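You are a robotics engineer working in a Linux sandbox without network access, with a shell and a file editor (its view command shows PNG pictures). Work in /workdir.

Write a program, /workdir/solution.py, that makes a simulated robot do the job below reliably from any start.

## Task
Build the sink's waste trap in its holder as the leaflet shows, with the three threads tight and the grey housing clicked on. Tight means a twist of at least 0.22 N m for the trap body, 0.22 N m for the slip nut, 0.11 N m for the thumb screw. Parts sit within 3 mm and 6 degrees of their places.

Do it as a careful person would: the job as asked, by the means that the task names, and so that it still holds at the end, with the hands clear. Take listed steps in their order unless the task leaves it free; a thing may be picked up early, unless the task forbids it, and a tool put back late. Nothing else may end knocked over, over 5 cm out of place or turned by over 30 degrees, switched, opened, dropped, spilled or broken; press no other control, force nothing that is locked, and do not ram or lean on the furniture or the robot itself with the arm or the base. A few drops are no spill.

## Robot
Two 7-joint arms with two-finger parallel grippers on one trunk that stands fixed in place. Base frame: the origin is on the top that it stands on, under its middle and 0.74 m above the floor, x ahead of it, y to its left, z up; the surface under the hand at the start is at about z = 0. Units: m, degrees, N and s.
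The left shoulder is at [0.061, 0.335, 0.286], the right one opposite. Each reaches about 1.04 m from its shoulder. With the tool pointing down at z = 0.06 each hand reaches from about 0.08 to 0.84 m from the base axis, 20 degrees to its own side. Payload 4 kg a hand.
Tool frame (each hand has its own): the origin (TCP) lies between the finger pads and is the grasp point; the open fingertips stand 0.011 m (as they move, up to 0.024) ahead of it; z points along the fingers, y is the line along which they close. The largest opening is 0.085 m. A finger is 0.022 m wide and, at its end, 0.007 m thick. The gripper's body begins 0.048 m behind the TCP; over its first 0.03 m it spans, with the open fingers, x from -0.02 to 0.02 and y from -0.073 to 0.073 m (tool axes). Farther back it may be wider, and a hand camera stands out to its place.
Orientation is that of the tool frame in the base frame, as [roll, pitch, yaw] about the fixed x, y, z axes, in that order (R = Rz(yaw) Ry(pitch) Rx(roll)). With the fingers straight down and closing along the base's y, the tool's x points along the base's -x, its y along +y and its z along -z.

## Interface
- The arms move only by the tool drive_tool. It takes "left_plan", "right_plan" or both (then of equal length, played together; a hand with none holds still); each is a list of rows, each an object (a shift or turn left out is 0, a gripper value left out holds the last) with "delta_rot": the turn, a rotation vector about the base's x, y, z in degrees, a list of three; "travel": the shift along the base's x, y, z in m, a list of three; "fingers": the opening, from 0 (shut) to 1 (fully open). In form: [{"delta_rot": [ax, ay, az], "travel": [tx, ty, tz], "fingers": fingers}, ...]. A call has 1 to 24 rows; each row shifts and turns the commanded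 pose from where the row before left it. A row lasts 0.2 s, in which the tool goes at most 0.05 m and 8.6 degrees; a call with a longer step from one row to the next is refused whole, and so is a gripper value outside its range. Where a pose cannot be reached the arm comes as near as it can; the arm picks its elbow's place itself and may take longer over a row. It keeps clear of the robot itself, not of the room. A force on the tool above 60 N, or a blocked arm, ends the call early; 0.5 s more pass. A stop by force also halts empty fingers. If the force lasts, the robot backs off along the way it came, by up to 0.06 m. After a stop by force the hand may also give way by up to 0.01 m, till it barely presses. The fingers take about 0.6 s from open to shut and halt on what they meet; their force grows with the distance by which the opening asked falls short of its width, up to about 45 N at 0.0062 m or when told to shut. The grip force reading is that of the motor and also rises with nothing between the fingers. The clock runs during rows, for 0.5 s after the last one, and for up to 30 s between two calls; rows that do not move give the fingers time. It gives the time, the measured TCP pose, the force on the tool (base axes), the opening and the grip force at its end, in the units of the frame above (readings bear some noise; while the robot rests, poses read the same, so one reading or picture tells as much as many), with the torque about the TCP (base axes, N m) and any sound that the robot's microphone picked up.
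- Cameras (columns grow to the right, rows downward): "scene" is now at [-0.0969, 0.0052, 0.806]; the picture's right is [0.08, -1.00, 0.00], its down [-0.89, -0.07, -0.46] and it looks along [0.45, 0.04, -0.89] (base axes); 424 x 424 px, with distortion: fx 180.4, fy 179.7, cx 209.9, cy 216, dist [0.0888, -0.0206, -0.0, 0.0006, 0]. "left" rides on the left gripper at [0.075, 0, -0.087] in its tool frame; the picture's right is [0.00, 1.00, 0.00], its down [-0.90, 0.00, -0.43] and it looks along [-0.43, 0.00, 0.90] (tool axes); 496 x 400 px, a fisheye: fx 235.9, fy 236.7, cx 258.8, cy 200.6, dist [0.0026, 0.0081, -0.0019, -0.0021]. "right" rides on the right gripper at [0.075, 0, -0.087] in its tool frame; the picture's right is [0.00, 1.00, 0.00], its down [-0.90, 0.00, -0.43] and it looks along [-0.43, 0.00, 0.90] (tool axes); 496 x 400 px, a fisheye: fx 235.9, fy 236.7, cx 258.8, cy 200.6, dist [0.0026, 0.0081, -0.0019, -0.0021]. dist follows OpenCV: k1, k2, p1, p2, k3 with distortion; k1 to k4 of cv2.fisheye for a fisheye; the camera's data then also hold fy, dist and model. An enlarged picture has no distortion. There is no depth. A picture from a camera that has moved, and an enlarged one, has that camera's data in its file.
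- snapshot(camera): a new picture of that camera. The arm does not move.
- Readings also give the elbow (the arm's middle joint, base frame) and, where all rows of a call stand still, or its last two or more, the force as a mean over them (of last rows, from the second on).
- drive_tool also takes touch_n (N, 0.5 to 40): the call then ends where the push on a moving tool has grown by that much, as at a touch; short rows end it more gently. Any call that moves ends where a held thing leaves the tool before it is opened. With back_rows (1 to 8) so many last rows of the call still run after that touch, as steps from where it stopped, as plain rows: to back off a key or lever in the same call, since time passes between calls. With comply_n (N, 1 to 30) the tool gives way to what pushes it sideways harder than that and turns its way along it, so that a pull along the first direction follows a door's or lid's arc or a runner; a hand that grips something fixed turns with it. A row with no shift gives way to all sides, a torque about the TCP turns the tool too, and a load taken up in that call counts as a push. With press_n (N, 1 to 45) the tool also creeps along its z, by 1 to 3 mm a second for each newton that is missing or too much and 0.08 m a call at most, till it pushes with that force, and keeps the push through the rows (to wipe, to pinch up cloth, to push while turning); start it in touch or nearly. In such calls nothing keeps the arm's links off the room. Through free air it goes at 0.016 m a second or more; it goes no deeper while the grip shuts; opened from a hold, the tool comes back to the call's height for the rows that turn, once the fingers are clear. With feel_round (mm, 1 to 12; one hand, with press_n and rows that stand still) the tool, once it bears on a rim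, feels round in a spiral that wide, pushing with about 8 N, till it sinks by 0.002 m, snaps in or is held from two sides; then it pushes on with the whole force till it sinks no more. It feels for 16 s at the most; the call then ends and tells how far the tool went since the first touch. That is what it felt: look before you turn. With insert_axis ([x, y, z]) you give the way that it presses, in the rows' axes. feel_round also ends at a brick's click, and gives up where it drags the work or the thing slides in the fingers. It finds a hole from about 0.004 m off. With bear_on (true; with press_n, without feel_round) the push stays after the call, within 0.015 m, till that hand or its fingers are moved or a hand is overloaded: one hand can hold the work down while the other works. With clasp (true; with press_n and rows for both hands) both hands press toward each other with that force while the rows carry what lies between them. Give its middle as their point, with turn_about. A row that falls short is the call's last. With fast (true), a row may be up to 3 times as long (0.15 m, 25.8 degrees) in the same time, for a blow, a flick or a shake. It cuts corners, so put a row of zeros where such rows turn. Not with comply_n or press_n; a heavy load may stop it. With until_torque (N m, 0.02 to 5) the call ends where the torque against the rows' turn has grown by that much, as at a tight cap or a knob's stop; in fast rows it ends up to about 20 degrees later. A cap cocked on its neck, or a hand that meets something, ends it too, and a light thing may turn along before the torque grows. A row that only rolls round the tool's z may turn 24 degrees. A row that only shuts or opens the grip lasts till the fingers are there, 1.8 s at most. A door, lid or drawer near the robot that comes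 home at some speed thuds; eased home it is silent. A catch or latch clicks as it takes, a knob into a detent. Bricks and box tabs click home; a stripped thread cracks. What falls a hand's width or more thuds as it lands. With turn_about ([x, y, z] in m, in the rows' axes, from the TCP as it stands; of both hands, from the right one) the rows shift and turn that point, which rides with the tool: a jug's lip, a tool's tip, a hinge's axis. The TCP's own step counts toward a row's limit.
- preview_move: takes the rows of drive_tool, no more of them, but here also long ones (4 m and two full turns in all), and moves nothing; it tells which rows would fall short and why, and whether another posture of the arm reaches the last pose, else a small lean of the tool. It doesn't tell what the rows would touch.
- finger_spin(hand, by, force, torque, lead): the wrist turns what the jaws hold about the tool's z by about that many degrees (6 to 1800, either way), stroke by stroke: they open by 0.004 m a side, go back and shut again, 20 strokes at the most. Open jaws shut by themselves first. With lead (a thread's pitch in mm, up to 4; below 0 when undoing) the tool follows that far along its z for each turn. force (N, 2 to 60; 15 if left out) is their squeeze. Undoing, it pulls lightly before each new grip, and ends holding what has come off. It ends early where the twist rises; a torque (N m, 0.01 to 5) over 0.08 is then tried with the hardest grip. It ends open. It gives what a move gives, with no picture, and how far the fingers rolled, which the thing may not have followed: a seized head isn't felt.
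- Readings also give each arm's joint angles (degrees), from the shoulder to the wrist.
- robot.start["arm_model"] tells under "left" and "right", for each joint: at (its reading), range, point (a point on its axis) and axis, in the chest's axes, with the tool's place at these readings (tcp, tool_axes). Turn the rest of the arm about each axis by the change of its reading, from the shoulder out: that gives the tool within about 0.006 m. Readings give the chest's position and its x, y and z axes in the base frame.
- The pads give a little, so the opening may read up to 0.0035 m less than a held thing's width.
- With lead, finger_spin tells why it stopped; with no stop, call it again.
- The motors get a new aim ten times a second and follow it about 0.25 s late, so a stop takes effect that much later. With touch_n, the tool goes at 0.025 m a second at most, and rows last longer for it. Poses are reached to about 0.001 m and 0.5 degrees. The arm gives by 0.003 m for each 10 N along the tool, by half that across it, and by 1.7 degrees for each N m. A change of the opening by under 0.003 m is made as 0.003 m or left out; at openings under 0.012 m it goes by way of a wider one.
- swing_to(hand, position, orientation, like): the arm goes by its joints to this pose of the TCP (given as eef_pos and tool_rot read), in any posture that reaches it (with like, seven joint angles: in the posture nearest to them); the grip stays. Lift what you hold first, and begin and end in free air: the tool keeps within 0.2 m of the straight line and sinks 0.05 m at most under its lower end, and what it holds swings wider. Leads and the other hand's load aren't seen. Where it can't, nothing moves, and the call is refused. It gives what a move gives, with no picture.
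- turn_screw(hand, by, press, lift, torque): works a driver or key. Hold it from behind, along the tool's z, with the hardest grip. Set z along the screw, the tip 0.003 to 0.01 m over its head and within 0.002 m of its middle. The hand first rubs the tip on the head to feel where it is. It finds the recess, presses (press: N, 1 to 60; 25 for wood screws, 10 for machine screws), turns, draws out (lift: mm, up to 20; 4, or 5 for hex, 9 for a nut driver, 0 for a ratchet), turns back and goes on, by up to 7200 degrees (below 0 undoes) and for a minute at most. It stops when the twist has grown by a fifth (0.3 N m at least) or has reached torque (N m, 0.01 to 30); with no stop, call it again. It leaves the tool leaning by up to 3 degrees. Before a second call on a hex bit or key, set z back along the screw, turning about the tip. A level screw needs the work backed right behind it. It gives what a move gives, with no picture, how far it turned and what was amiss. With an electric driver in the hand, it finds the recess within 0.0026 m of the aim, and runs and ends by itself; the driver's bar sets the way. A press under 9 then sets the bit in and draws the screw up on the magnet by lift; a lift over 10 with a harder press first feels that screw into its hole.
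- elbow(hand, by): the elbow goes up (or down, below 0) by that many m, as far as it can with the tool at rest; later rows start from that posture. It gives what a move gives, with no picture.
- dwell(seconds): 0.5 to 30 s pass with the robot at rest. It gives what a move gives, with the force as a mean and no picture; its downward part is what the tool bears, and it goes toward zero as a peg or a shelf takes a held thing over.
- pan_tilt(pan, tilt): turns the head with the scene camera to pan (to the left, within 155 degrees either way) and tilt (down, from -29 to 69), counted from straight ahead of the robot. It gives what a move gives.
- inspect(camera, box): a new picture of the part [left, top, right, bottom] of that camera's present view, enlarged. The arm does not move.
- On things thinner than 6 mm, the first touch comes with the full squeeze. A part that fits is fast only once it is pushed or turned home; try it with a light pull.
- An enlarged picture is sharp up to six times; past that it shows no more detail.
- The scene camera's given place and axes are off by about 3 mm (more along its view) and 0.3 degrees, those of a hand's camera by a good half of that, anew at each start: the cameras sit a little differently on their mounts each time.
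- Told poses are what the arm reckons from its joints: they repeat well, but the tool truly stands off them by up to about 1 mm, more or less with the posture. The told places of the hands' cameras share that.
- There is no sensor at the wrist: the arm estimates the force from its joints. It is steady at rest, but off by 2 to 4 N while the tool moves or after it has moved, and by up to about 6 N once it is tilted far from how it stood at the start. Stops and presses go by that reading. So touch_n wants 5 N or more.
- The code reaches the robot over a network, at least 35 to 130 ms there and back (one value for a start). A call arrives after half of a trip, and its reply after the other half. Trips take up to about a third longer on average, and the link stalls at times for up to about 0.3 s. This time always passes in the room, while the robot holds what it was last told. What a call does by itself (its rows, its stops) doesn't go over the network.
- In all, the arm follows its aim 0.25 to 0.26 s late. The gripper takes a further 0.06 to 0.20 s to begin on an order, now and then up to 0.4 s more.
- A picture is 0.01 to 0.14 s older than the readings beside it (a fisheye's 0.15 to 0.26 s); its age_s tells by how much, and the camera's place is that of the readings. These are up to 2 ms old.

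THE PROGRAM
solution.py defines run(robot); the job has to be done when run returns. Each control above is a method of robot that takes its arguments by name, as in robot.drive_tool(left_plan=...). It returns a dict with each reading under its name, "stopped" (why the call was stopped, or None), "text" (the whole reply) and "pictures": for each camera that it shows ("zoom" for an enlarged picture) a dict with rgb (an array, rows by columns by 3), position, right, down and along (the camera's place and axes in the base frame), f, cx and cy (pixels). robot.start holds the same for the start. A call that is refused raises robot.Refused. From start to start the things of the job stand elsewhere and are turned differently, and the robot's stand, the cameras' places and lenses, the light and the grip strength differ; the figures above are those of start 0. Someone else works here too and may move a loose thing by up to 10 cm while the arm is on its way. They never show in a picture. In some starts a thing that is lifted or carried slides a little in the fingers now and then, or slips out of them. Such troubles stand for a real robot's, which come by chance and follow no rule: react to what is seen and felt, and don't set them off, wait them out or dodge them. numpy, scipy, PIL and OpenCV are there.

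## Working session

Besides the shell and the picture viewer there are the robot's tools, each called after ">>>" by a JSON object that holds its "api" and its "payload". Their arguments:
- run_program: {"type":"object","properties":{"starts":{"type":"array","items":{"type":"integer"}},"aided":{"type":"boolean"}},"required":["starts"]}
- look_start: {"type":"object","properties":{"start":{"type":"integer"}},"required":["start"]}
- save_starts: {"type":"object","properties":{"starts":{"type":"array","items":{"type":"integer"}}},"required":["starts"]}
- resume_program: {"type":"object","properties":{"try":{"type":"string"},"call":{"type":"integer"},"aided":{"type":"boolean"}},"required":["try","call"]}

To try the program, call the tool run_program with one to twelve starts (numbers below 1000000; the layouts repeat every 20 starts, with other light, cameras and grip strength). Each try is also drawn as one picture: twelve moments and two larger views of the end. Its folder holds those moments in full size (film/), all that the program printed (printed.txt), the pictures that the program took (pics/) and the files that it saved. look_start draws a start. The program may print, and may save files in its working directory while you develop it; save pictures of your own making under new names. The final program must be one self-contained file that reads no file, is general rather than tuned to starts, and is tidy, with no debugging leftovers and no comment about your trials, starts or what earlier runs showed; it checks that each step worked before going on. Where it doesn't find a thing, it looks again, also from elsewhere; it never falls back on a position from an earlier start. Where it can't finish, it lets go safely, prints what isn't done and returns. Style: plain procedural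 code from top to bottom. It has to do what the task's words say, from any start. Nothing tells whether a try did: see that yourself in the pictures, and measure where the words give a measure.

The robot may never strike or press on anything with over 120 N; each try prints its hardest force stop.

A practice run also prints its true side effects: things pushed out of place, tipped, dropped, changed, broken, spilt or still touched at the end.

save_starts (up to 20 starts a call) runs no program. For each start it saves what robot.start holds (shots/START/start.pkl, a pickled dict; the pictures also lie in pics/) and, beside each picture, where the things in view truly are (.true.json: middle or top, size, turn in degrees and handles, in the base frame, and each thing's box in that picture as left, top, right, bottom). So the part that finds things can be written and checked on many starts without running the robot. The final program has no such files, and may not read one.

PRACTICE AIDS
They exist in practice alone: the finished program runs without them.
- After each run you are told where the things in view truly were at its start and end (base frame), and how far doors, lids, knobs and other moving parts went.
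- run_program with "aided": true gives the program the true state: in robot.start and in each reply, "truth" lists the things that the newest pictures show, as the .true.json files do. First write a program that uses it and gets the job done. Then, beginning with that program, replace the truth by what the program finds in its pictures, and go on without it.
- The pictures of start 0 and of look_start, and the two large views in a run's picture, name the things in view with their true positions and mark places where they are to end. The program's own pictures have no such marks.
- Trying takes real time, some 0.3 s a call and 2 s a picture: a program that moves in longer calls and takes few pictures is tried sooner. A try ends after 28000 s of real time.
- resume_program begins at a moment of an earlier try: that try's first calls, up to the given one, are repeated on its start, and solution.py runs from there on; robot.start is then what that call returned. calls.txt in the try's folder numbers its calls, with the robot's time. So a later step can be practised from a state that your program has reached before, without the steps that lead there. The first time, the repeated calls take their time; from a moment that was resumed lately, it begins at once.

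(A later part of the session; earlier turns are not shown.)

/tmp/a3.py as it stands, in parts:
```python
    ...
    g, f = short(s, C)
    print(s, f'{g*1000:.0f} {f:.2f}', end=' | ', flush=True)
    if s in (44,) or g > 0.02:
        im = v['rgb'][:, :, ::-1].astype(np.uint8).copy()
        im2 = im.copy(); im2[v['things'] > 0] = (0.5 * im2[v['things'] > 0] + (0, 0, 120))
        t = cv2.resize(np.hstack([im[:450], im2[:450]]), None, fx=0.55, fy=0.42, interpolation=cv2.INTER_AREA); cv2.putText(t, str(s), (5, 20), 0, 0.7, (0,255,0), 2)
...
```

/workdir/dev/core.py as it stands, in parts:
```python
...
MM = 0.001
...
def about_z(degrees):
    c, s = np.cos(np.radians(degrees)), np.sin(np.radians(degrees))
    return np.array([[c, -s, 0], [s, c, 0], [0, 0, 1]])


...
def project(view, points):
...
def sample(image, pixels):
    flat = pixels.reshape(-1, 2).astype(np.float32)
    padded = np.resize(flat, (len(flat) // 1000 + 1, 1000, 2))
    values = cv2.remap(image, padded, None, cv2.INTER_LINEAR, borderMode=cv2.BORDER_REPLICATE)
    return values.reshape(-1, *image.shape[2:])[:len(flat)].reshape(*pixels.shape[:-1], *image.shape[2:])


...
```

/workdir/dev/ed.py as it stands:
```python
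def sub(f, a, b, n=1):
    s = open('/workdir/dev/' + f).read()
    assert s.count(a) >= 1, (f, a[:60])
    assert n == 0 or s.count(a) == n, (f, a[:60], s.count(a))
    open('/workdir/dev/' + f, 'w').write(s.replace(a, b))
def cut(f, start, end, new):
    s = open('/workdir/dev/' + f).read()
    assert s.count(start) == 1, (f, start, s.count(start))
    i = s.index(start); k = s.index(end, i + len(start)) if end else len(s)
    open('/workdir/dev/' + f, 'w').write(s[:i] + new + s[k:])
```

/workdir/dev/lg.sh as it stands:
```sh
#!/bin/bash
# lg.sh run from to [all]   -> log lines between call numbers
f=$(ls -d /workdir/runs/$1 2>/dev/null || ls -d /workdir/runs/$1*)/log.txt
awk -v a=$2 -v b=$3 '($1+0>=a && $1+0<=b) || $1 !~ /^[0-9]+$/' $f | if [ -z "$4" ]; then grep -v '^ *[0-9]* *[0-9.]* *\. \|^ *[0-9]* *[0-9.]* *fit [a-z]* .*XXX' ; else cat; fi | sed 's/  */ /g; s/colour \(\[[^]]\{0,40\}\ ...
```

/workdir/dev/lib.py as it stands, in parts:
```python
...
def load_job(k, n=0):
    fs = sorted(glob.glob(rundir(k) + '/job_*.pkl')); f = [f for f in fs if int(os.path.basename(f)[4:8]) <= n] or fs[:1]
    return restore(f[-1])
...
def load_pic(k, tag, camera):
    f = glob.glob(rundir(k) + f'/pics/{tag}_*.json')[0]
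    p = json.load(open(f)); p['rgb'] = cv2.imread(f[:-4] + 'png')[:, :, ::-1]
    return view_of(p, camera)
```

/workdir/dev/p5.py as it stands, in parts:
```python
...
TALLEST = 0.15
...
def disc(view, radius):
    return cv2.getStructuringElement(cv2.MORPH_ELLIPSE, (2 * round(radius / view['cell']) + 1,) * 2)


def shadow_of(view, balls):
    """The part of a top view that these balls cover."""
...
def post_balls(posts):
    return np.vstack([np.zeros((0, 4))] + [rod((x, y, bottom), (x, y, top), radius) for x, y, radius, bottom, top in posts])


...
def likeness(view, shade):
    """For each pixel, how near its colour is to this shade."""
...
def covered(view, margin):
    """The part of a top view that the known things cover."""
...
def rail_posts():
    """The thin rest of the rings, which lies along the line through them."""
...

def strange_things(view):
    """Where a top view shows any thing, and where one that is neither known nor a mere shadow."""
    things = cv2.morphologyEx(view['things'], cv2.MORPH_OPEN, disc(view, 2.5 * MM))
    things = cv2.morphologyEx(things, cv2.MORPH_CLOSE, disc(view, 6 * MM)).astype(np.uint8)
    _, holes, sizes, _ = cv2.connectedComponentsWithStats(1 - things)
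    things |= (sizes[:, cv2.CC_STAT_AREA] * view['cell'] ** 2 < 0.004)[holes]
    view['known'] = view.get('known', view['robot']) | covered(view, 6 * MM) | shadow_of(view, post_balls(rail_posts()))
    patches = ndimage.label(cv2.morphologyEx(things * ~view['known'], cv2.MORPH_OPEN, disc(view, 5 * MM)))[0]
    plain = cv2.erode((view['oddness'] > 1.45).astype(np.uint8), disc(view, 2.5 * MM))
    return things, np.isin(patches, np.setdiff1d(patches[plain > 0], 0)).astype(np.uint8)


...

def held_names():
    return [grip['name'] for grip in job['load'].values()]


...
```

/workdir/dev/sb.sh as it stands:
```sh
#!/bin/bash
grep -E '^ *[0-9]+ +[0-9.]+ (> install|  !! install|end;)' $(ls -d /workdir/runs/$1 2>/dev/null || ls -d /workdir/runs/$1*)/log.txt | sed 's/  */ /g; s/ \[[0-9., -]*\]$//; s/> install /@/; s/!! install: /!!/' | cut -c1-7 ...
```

View /tmp/m.png

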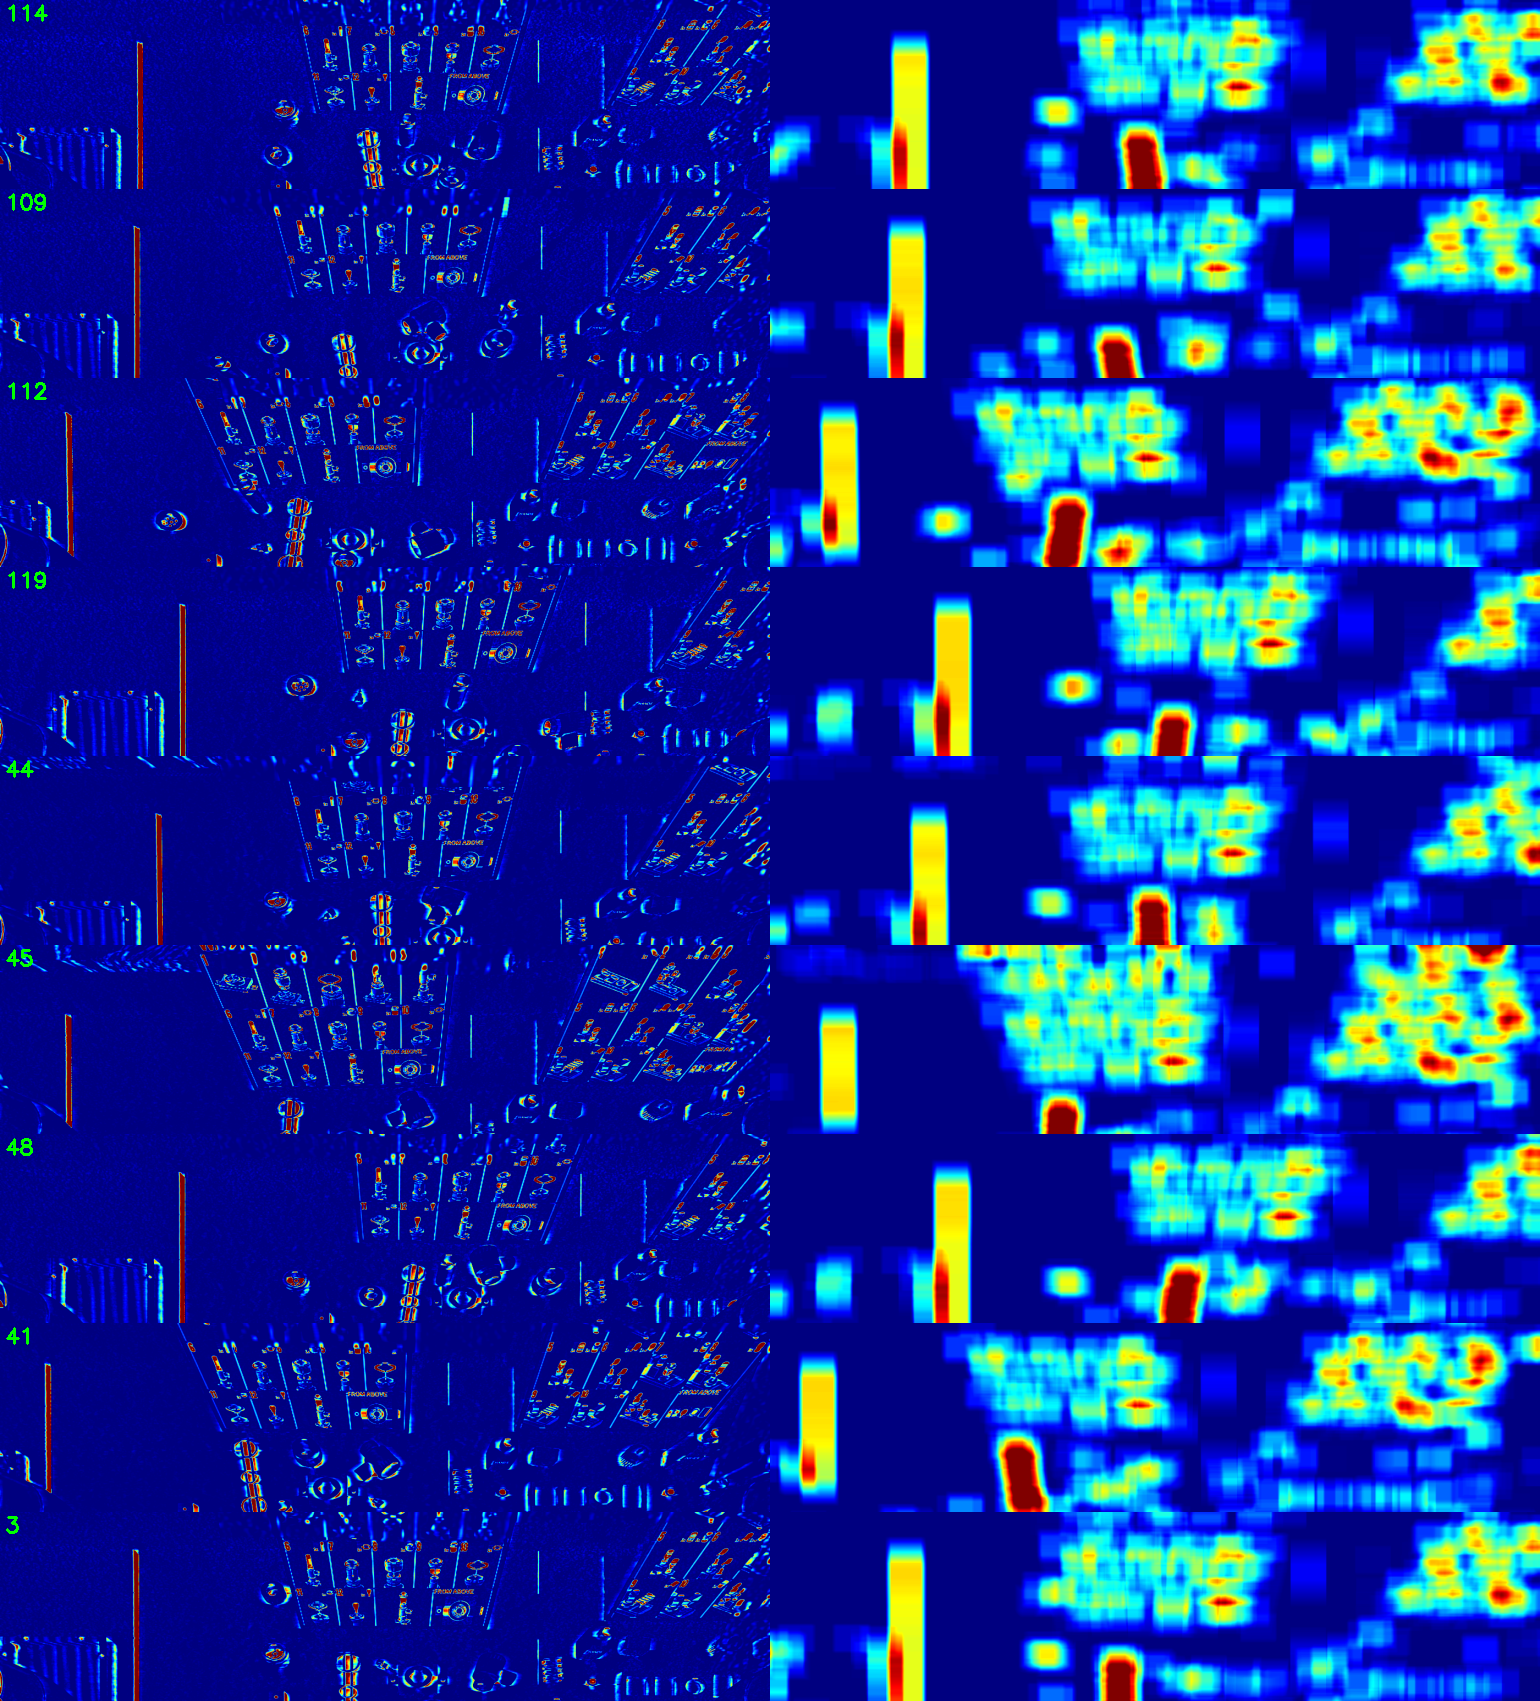

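```bash
cd /workdir/dev && cat > /tmp/e.py <<'E'
exec(open('/workdir/dev/ed.py').read())
cut('p5.py', "def strange_things(view):", "def held_names():", '''def printed_sheets(view):
    """Where a top view shows the leaflets on their stands, by their print, and all that lies behind them."""
    def box(depth, width):
        return np.ones((int(depth / view['cell']) | 1, int(width / view['cell']) | 1), np.uint8)

    ink = cv2.morphologyEx(view['tones'][..., 0], cv2.MORPH_BLACKHAT, box(0, 0.016)) > 0.12
    ink = cv2.morphologyEx((ink & ~view['known']).astype(np.uint8), cv2.MORPH_OPEN, box(4 * MM, 0))
    print_ = cv2.morphologyEx(ink * (view['table'][..., 0] > 0.38), cv2.MORPH_CLOSE, box(0.012, 0.11))
    sheets = cv2.dilate(cv2.morphologyEx(print_, cv2.MORPH_OPEN, box(0.11, 0.24)), box(0.008, 0.03))
    return np.maximum.accumulate(sheets[::-1], 0)[::-1]


def strange_things(view):
    """Where a top view shows any thing, and where one that is neither known nor a mere shadow."""
    view['known'] = view.get('known', view['robot']) | covered(view, 6 * MM) | shadow_of(view, post_balls(rail_posts()))
    things = cv2.morphologyEx(view['things'], cv2.MORPH_OPEN, disc(view, 2.5 * MM))
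    things = cv2.morphologyEx(np.maximum(things, printed_sheets(view)), cv2.MORPH_CLOSE, disc(view, 6 * MM))
    things = things.astype(np.uint8)
    _, holes, sizes, _ = cv2.connectedComponentsWithStats(1 - things)
    things |= (sizes[:, cv2.CC_STAT_AREA] * view['cell'] ** 2 < 0.004)[holes]
    patches = ndimage.label(cv2.morphologyEx(things * ~view['known'], cv2.MORPH_OPEN, disc(view, 5 * MM)))[0]
    plain = cv2.erode((view['oddness'] > 1.45).astype(np.uint8), disc(view, 2.5 * MM))
    return things, np.isin(patches, np.setdiff1d(patches[plain > 0], 0)).astype(np.uint8)


def clutter_in(view):
    """Whatever else is on the table, as posts that are as tall as the picture allows.

    A large white sheet is a leaflet on its stand, which slopes away from its near edge.
    """
    things, strange = strange_things(view)
    large = cv2.morphologyEx(strange * (likeness(view, 'blue') < 0.1), cv2.MORPH_OPEN, disc(view, 0.05))
    leaflet = cv2.dilate(large | printed_sheets(view), disc(view, 0.025)) > 0
    x = view['table'][..., 0]
    near_edge = np.maximum.accumulate(np.where(strange, -1, x)[::-1], 0)[::-1]
    tallest = np.where(leaflet, 0.005 + 1.6 * (x - near_edge), TALLEST)
    room = (cv2.dilate(things, disc(view, 4 * MM)) | ~view['shown']).astype(np.float32)
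    inland = cv2.distanceTransform(strange, cv2.DIST_L2, 3) * view['cell']
    posts = []
    for step, zone in ((7, inland < 0.04), (28, inland > 0.03)):
        cells = (strange * zone * (x > 0) * (x < 0.75))[::step, ::step] > 0
        feet, heights = view['table'][::step, ::step][cells], np.arange(0.006, 0.28, 0.006)
        filled = sample(room, project(view, feet[:, None] + heights[:, None] * Z)) > 0.5
        tops = np.minimum(0.006 + 0.006 * np.cumprod(filled, axis=1).sum(1), tallest[::step, ::step][cells])
        size = np.full(len(feet), 0.75 * step * view['cell'])
        posts.append(np.c_[feet[:, :2], size, 0 * size, tops])
    return np.vstack(posts)


''')
E
python3 /tmp/e.py; cat > /tmp/a5.py <<'E'
exec(open('/workdir/dev/lib.py').read())
load_job('059_start44', 0)
v = load_pic('059_start44', '008', 'scene')
im = cv2.resize(v['rgb'][:, :, ::-1].astype(np.uint8), None, fx=4, fy=4, interpolation=cv2.INTER_CUBIC)
for d, col in ((0.134, (0,0,255)), (0.166, (0,255,0)), (0.193, (255,0,0))):
    R = about_z(1)
    for w in (-0.21, 0.21):
        for u in (0, 1):
            p = project(v, np.array([0.573, -0.015, 0]) + R @ [-0.0965 + u * d, w, u * 0.265])
            cv2.circle(im, tuple(((p + .5) * 4).astype(int).tolist()), 3, col, -1)
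cv2.imwrite('/tmp/m2.png', im[450:850, 600:1100])
E
OMP_NUM_THREADS=1 python3 /tmp/a5.py; sed -i "s/im2\[v\['things'\] > 0\] = (0.5 \* im2\[v\['things'\] > 0\] + (0, 0, 120))/m = printed_sheets(v) > 0; im2[m] = (0.5 * im2[m] + (0, 0, 120))/; s/if s in (44,) or g > 0.02/if s in (44, 45, 48, 41, 112) or g > 0.02/" /tmp/a3.py; sed -i "s/        v, T = cached(s); job.update(\(.*\))$/        v, T = cached(s); job.update(\1); identify(v) if s in (112, 114) else None/" /tmp/a3.py; OMP_NUM_THREADS=1 python3 /tmp/a3.py
```

```text
100 20 0.26 | 101 15 0.14 | 102 12 0.03 | 103 13 0.08 | 104 12 0.04 | 105 16 0.10 | 106 18 0.17 | 107 13 0.09 | 108 12 0.06 | 109 21 0.21 | 110 14 0.05 | 111 13 0.05 | 112 27 0.38 | 113 13 0.07 | 114 12 0.03 | 115 15 0.09 | 116 9 0.00 | 117 15 0.10 | 118 15 0.21 | 119 15 0.24 | 0 18 0.11 | 1 14 0.07 | 2 15 0.10 | 3 16 0.08 | 4 12 0.07 | 5 14 0.06 | 6 14 0.08 | 7 14 0.09 | 8 14 0.11 | 10 15 0.09 | 9 13 0.07 | 11 14 0.05 | 12 24 0.15 | 13 34 0.19 | 14 14 0.09 | 15 13 0.05 | 16 15 0.10 | 17 20 0.16 | 18 12 0.09 | 19 12 0.03 | 40 14 0.08 | 41 16 0.07 | 42 12 0.03 | 44 27 0.08 | 45 16 0.08 | 48 15 0.08 | 52 22 0.16 | 54 14 0.09 | 58 14 0.07 | 59 13 0.10 | 
```

View /tmp/m.png

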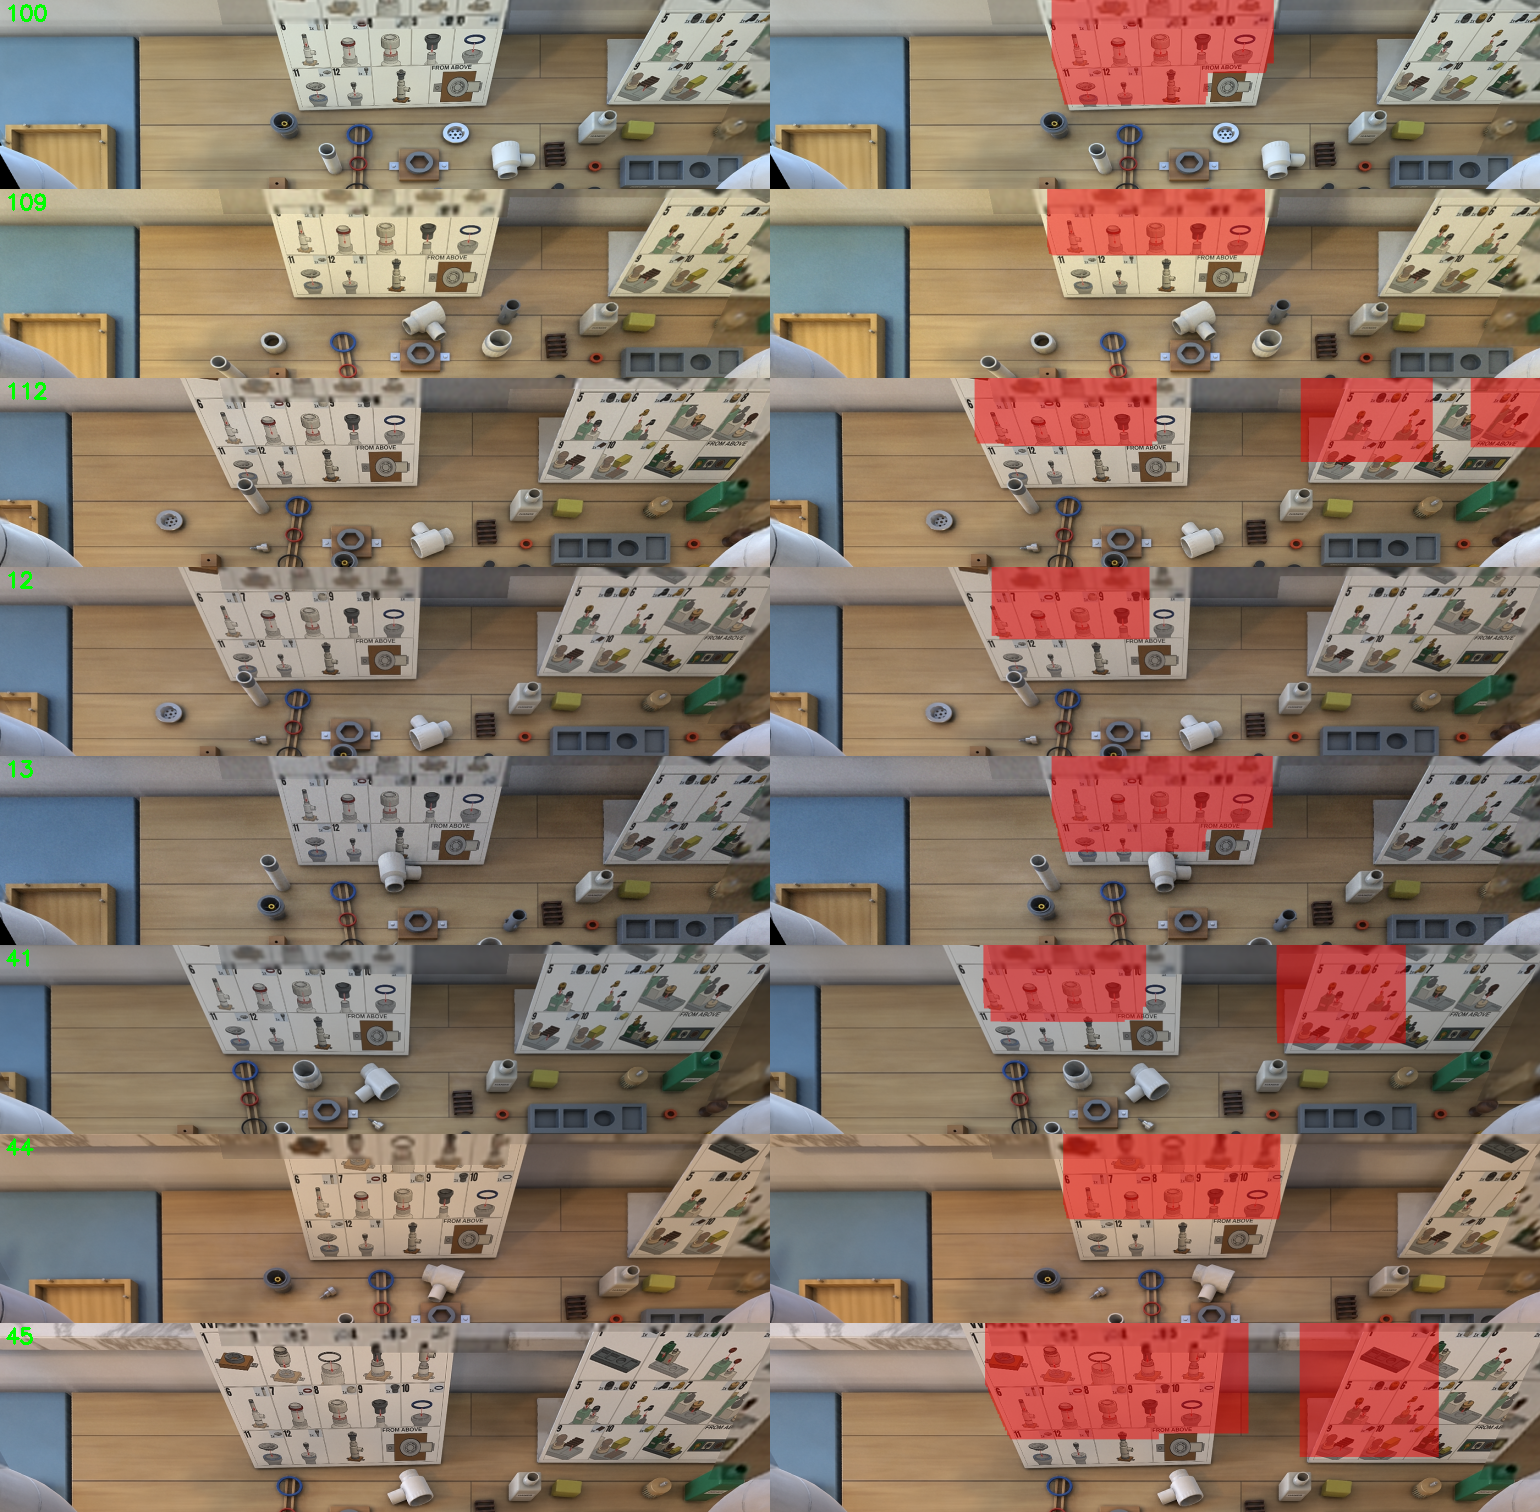

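View /tmp/m2.png

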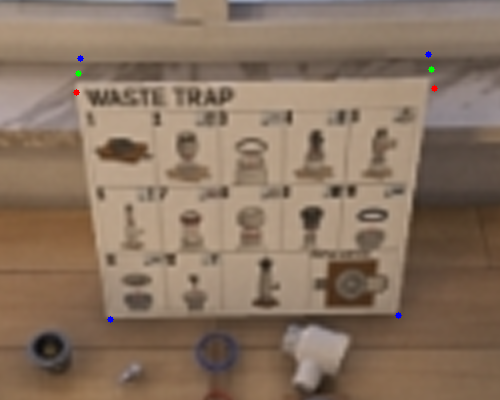

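```bash
cd /workdir/dev && cat > /tmp/e.py <<'E'
exec(open('/workdir/dev/ed.py').read())
sub('p5.py', "cv2.MORPH_CLOSE, box(0.012, 0.11))", "cv2.MORPH_CLOSE, box(0.02, 0.15))")
sub('p5.py', "0.005 + 1.6 * (x - near_edge)", "0.008 + 1.75 * (x - near_edge)")
sub('p5.py', "box(0.008, 0.03))\n    return np.max", "box(0.012, 0.03))\n    return np.max")
E
python3 /tmp/e.py; OMP_NUM_THREADS=1 python3 /tmp/a3.py
```

```text
100 12 0.01 | 101 10 0.00 | 102 5 0.00 | 103 5 0.00 | 104 7 0.00 | 105 8 0.00 | 106 9 0.00 | 107 7 0.00 | 108 4 0.00 | 109 10 0.00 | 110 7 0.00 | 111 5 0.00 | 112 27 0.13 | 113 8 0.00 | 114 6 0.00 | 115 8 0.00 | 116 5 0.00 | 117 7 0.00 | 118 9 0.00 | 119 12 0.05 | 0 8 0.00 | 1 6 0.00 | 2 7 0.00 | 3 8 0.00 | 4 8 0.00 | 5 7 0.00 | 6 7 0.00 | 7 9 0.00 | 8 7 0.00 | 10 8 0.00 | 9 7 0.00 | 11 6 0.00 | 12 23 0.03 | 13 33 0.13 | 14 8 0.00 | 15 7 0.00 | 16 8 0.00 | 17 18 0.04 | 18 6 0.00 | 19 8 0.00 | 40 6 0.00 | 41 6 0.00 | 42 8 0.00 | 44 14 0.01 | 45 6 0.00 | 48 7 0.00 | 52 21 0.04 | 54 7 0.00 | 58 6 0.00 | 59 7 0.00 | 
```

View /tmp/m.png

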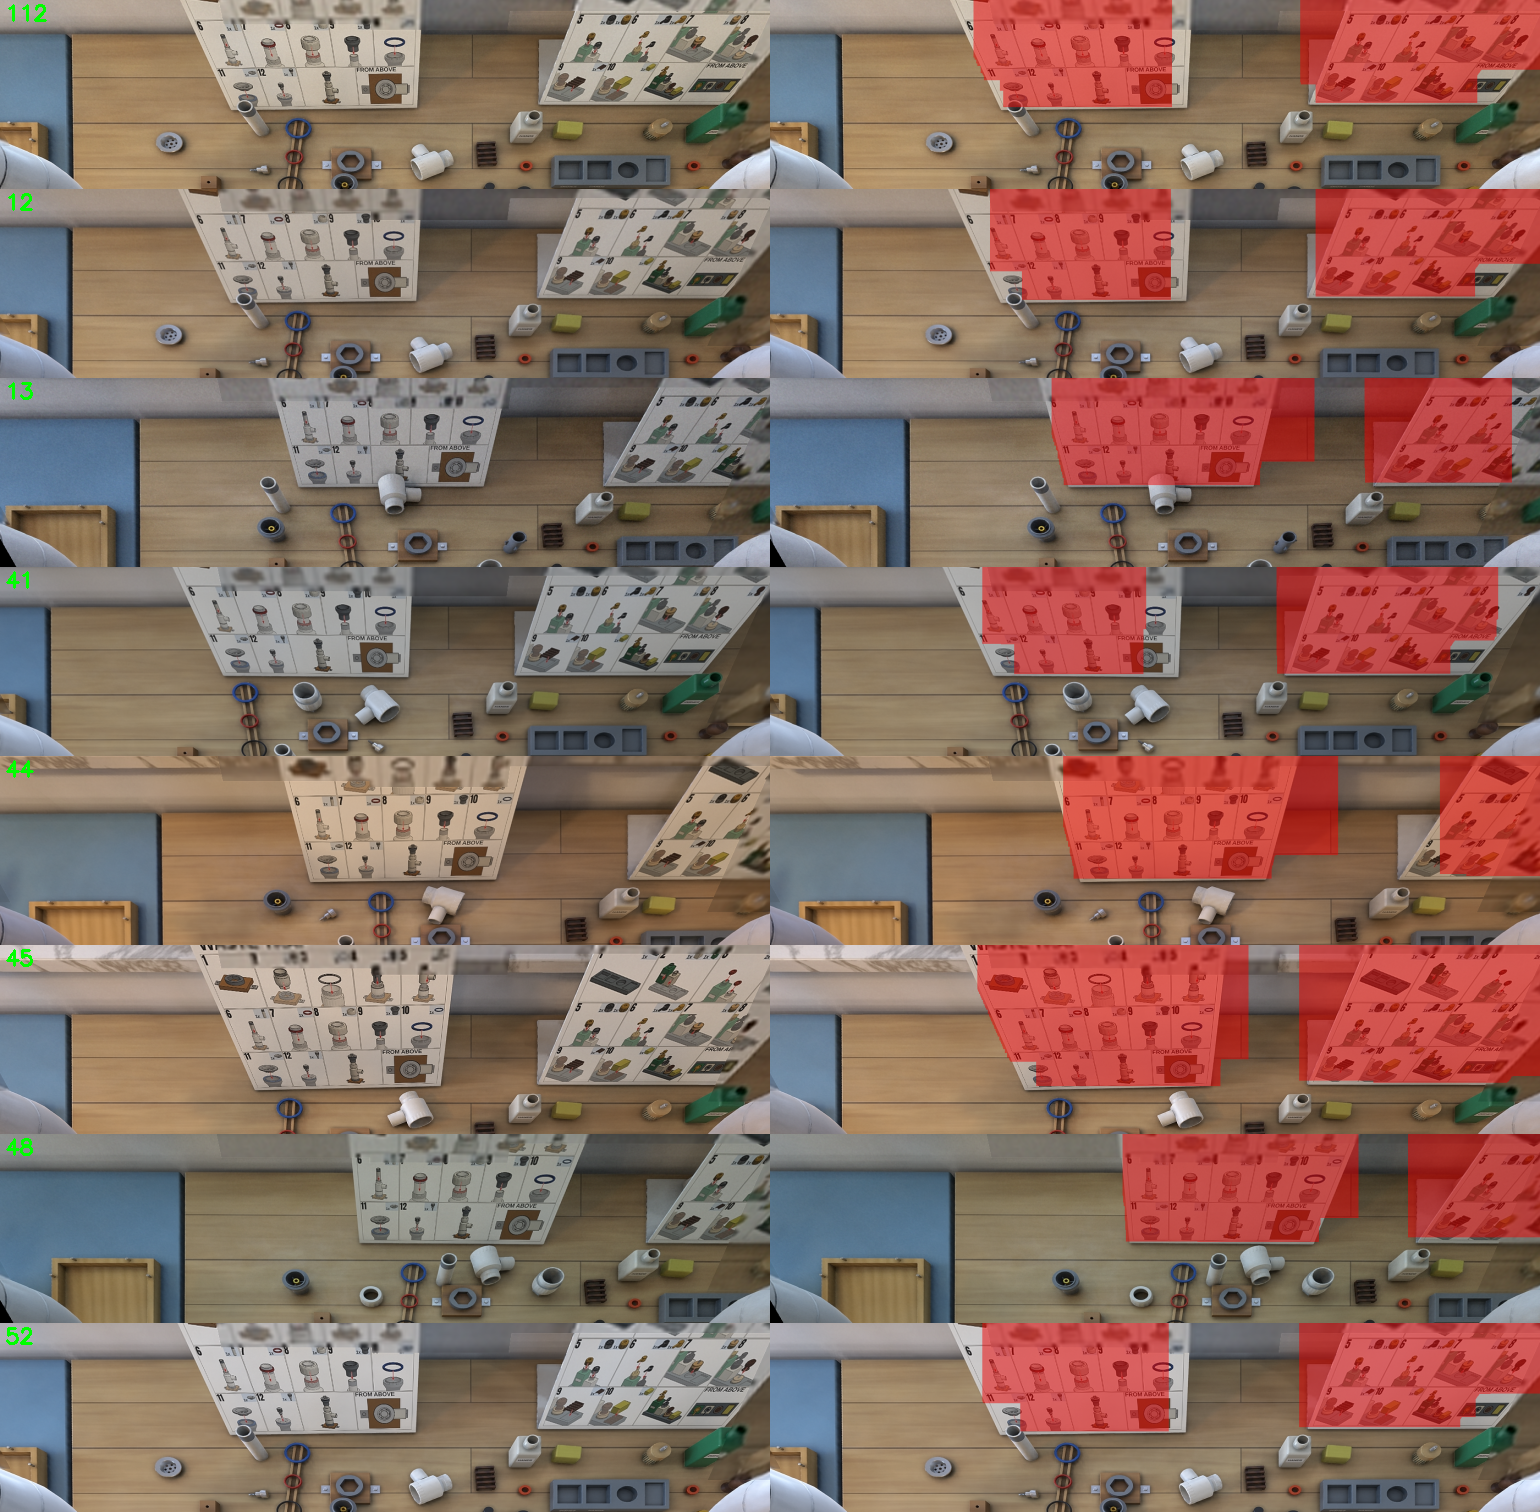

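```bash
cd /workdir/dev && cat > /tmp/e.py <<'E'
exec(open('/workdir/dev/ed.py').read())
cut('p5.py', "def strange_things(view):", "def held_names():", '''def strange_things(view):
    """Where a top view shows any thing, and where one that is neither known nor a mere shadow."""
    view['known'] = view.get('known', view['robot']) | covered(view, 6 * MM) | shadow_of(view, post_balls(rail_posts()))
    view['sheets'] = printed_sheets(view)
    things = np.maximum(cv2.morphologyEx(view['things'], cv2.MORPH_OPEN, disc(view, 2.5 * MM)), view['sheets'])
    things = cv2.morphologyEx(things, cv2.MORPH_CLOSE, disc(view, 6 * MM)).astype(np.uint8)
    _, holes, sizes, _ = cv2.connectedComponentsWithStats(1 - things)
    things |= (sizes[:, cv2.CC_STAT_AREA] * view['cell'] ** 2 < 0.004)[holes]
    patches = ndimage.label(cv2.morphologyEx(things * ~view['known'], cv2.MORPH_OPEN, disc(view, 5 * MM)))[0]
    plain = cv2.erode((view['oddness'] > 1.45).astype(np.uint8), disc(view, 2.5 * MM))
    return things, np.isin(patches, np.setdiff1d(patches[plain > 0], 0)).astype(np.uint8)


def wall_posts(back):
    """The sill and the window behind the table."""
    return np.array([(back + depth, y, 0.1, 0, top) for depth, top in ((0.1, 0.18), (0.2, 1.0))
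                     for y in np.arange(-0.9, 0.91, 0.06)])


def clutter_in(view):
    """Whatever else is on the table, as posts that are as tall as the picture allows.

    A large sheet is a leaflet on its stand, which slopes away from its near edge up to the wall.
    """
    things, strange = strange_things(view)
    large = cv2.morphologyEx(strange * (likeness(view, 'blue') < 0.1), cv2.MORPH_OPEN, disc(view, 0.05))
    leaflet = cv2.dilate(large | view['sheets'], disc(view, 0.025)) > 0
    x = view['table'][..., 0]
    near_edge = np.maximum.accumulate(np.where(strange | view['sheets'], -1, x)[::-1], 0)[::-1]
    tallest = np.where(leaflet, 0.008 + 1.75 * (x - near_edge), TALLEST)
    room = (cv2.dilate(things, disc(view, 4 * MM)) | ~view['shown']).astype(np.float32)
    inland = cv2.distanceTransform(strange, cv2.DIST_L2, 3) * view['cell']
    back = x[view['sheets'] > 0].min(initial=0.53) + 0.19
    posts = [wall_posts(back)]
    for step, zone in ((7, inland < 0.04), (28, inland > 0.03)):
        cells = (strange * zone * (x > 0) * (x < back + 0.02))[::step, ::step] > 0
        feet, heights = view['table'][::step, ::step][cells], np.arange(0.006, 0.28, 0.006)
        filled = sample(room, project(view, feet[:, None] + heights[:, None] * Z)) > 0.5
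        tops = np.minimum(0.006 + 0.006 * np.cumprod(filled, axis=1).sum(1), tallest[::step, ::step][cells])
        size = np.full(len(feet), 0.75 * step * view['cell'])
        posts.append(np.c_[feet[:, :2], size, 0 * size, tops])
    return np.vstack(posts)


''')
sub('p5.py', "print_ = cv2", "text = cv2")
sub('p5.py', "cv2.morphologyEx(print_,", "cv2.morphologyEx(text,")
E
python3 /tmp/e.py; sed -i "s/print(s, f'{g\*1000:.0f} {f:.2f}'/print(s, f'{g*1000:.0f} {f:.2f} {(C[0,0]-0.1-leaf(s)[\"centre\"][0]-0.0965)*1000:.0f}'/" /tmp/a3.py;  OMP_NUM_THREADS=1 python3 /tmp/a3.py
```

```text
100 12 0.01 9 | 101 10 0.00 3 | 102 5 0.00 1 | 103 5 0.00 5 | 104 7 0.00 4 | 105 8 0.00 9 | 106 9 0.00 10 | 107 7 0.00 1 | 108 4 0.00 2 | 109 10 0.00 4 | 110 7 0.00 7 | 111 5 0.00 -1 | 112 27 0.11 15 | 113 8 0.00 1 | 114 6 0.00 3 | 115 8 0.00 0 | 116 5 0.00 -2 | 117 7 0.00 1 | 118 9 0.00 10 | 119 12 0.05 1 | 0 8 0.00 9 | 1 6 0.00 3 | 2 7 0.00 1 | 3 8 0.00 6 | 4 8 0.00 6 | 5 7 0.00 7 | 6 7 0.00 8 | 7 8 0.00 1 | 8 7 0.00 6 | 10 8 0.00 7 | 9 7 0.00 4 | 11 6 0.00 -1 | 12 22 0.03 7 | 13 33 0.03 1 | 14 8 0.00 9 | 15 7 0.00 0 | 16 8 0.00 -2 | 17 18 0.02 1 | 18 6 0.00 5 | 19 8 0.00 1 | 40 6 0.00 8 | 41 6 0.00 3 | 42 8 0.00 1 | 44 14 0.01 6 | 45 6 0.00 8 | 48 7 0.00 4 | 52 21 0.04 9 | 54 7 0.00 8 | 58 6 0.00 7 | 59 7 0.00 1 | 
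```

```bash
cd /workdir/dev && for s in 45 48 58 54 40 41 42 52 59; do echo "== $s"; ./sb.sh 059_start$s; done; W=170 ./lg.sh 059_start45 0 9999 | grep -n -B12 -A3 'in the way under' | head -90
```

```text
== 45
58@cup;99@seal;129@tube;157@body;173 !!something is in the way under the body;175@body;182 !!something is in the way under the body;184@body;191 !!something is in the way under the body;193@body;201 !!something is in the way under the body;203@body;303@pipe;358@washer;390@nut;447@housing;487@gasket;520@strainer;528 !!the strainer is not where it was seen;530@strainer;596 !!the strainer cannot be made out in the fingers;598@strainer;641@screw;746 end; real 1609 cpu 170;
== 48
62@cup;92@seal;123@tube;155@body;292@pipe;319@washer;353 !!the washer is not to be seen on the trap;355@washer;372@nut;423@housing;460@gasket;478 !!the gasket could not be lifted;480@gasket;520@strainer;544@screw;544 !!no hand can get at the screw;546@screw;558 !!no hand can get at the screw;558@screw;587 !!no hand can get at the screw;587@screw;625 !!no hand can get at the screw;625@screw;685 !!no hand can get at the screw;685@screw;734 !!the screw is not where it was seen;736@screw;905 end; real 1677 cpu 208;
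== 58
58@cup;125@seal;158 !!the seal is not to be seen on the trap;160@seal;166@tube;188@body;235 !!the body could not be lifted;237@body;364@pipe;389@washer;438@nut;495@housing;556@gasket;587@strainer;617@screw;730 end; real 1592 cpu 184;
== 54
58@cup;73 !!the cup could not be lifted;75@cup;112@seal;142@tube;169@body;265@pipe;293@washer;326@nut;376@housing;413@gasket;445@strainer;470@screw;623 end; real 1428 cpu 131;
== 40
55@cup;89@seal;121@tube;151@body;261@pipe;290@washer;302 !!the arm was stopped: stopped (left hand): the held thing;304@washer;370@nut;429@housing;474@gasket;507@strainer;535@screw;640 end; real 1456 cpu 133;
== 41
57@cup;65 !!the cup is not where it was seen;67@cup;105@seal;140@tube;170@body;252@pipe;285@washer;317@nut;359@housing;402@gasket;432@strainer;463@screw;550 end; real 1269 cpu 107;
== 42
56@cup;63 !!the cup is not where it was seen;65@cup;110@seal;141@tube;167@body;261@pipe;288@washer;321@nut;377@housing;416@gasket;451@strainer;479@screw;576 end; real 1303 cpu 108;
== 52
62@cup;121@seal;151@tube;184@body;209 !!the body is not where it was seen;211@body;273@pipe;300@washer;334@nut;383@housing;424@gasket;455@strainer;479@screw;612 end; real 1499 cpu 176;
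== 59
60@cup;95@seal;128@tube;156@body;175 !!the arm was stopped: stopped (left hand): the held thing;177@body;332@pipe;363@washer;409@nut;459@housing;501@gasket;536@strainer;571@screw;669 end; real 1536 cpu 180;
78- 154 317.0 > let_go right 
79- 156 320.4 > look_in_trap right tube
80- 157 320.4 fit1 tube q=0.77 [248.2 100.0 37.8] tilt 0.0 yaw 0 | TRUE [248.0 100.0 67.0] tilt 0 yaw -121.0 z [37.0 97.0] err [0.2 0.0 0.8]
81- 157 320.4 < look_in_trap [248.2 100.0 37.8] tilt 0.0 yaw 0 
82- 157 320.4 > install body
83- 157 320.4 > regrip body
84- 157 320.4 > pick_up body right lean 91 w 31.0 room 25.0
85- 161 331.8 > look_at right body
86- 162 331.8 fit1 body q=0.53 [300.4 -60.3 28.5] tilt 90.4 yaw 112 | TRUE [333.0 -29.0 25.0] tilt 90 yaw 112.0 z [-12.0 62.0] err [5.4 -16.1 3.2]
87- 162 331.8 < look_at [300.4 -60.3 28.5] tilt 90.4 yaw 112 
88- 168 343.2 > put_down right
89- 171 355.0 held body q=0.73 [350.2 -40.1 79.1] tilt 96.6 yaw -74 moved [0.8 -1.8 7.4] | TRUE [312.0 -66.0 71.0] tilt 90 yaw -74.0 z [39.0 102.0] err [-1.1 15.2 3.4]
90: 173 359.9 !! put_down: something is in the way under the body 
91: 173 359.9 !! regrip: something is in the way under the body 
92: 173 359.9 !! install: something is in the way under the body 
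93- 173 359.9 > withdraw 
94- 175 362.8 > install body
95- 175 362.8 > put_down right
96- 178 370.9 held body q=0.80 [274.0 -72.5 67.6] tilt 89.8 yaw 65 moved [0.6 -0.0 -1.3] | TRUE [320.0 -77.0 65.0] tilt 83 yaw 65.0 z [29.0 102.0] err [-8.9 -12.9 2.7]
97: 182 378.5 !! put_down: something is in the way under the body 
98: 182 378.5 !! install: something is in the way under the body 
99- 182 378.5 > withdraw 
100- 184 381.4 > install body
101- 184 381.4 > put_down right
102- 187 392.1 held body q=0.71 [351.4 -46.5 69.4] tilt 90.2 yaw -86 moved [0.4 0.6 1.3] | TRUE [308.0 -65.0 66.0] tilt 83 yaw -86.0 z [30.0 102.0] err [2.5 15.6 3.3]
103: 191 399.6 !! put_down: something is in the way under the body 
104: 191 399.6 !! install: something is in the way under the body 
105- 191 399.6 > withdraw 
106- 193 402.5 > install body
107- 193 402.5 > put_down right
108- 197 415.3 held body q=0.78 [506.6 -226.6 67.4] tilt 90.1 yaw -115 moved [-0.2 1.3 -1.0] | TRUE [460.0 -223.0 65.0] tilt 83 yaw -115.0 z [29.0 101.0] err [9.5 13.6 2.3]
109: 201 422.8 !! put_down: something is in the way under the body 
110: 201 422.8 !! install: something is in the way under the body 
111- 201 422.8 > withdraw 
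112- 203 425.7 > install body
113- 203 425.7 > put_down right
```

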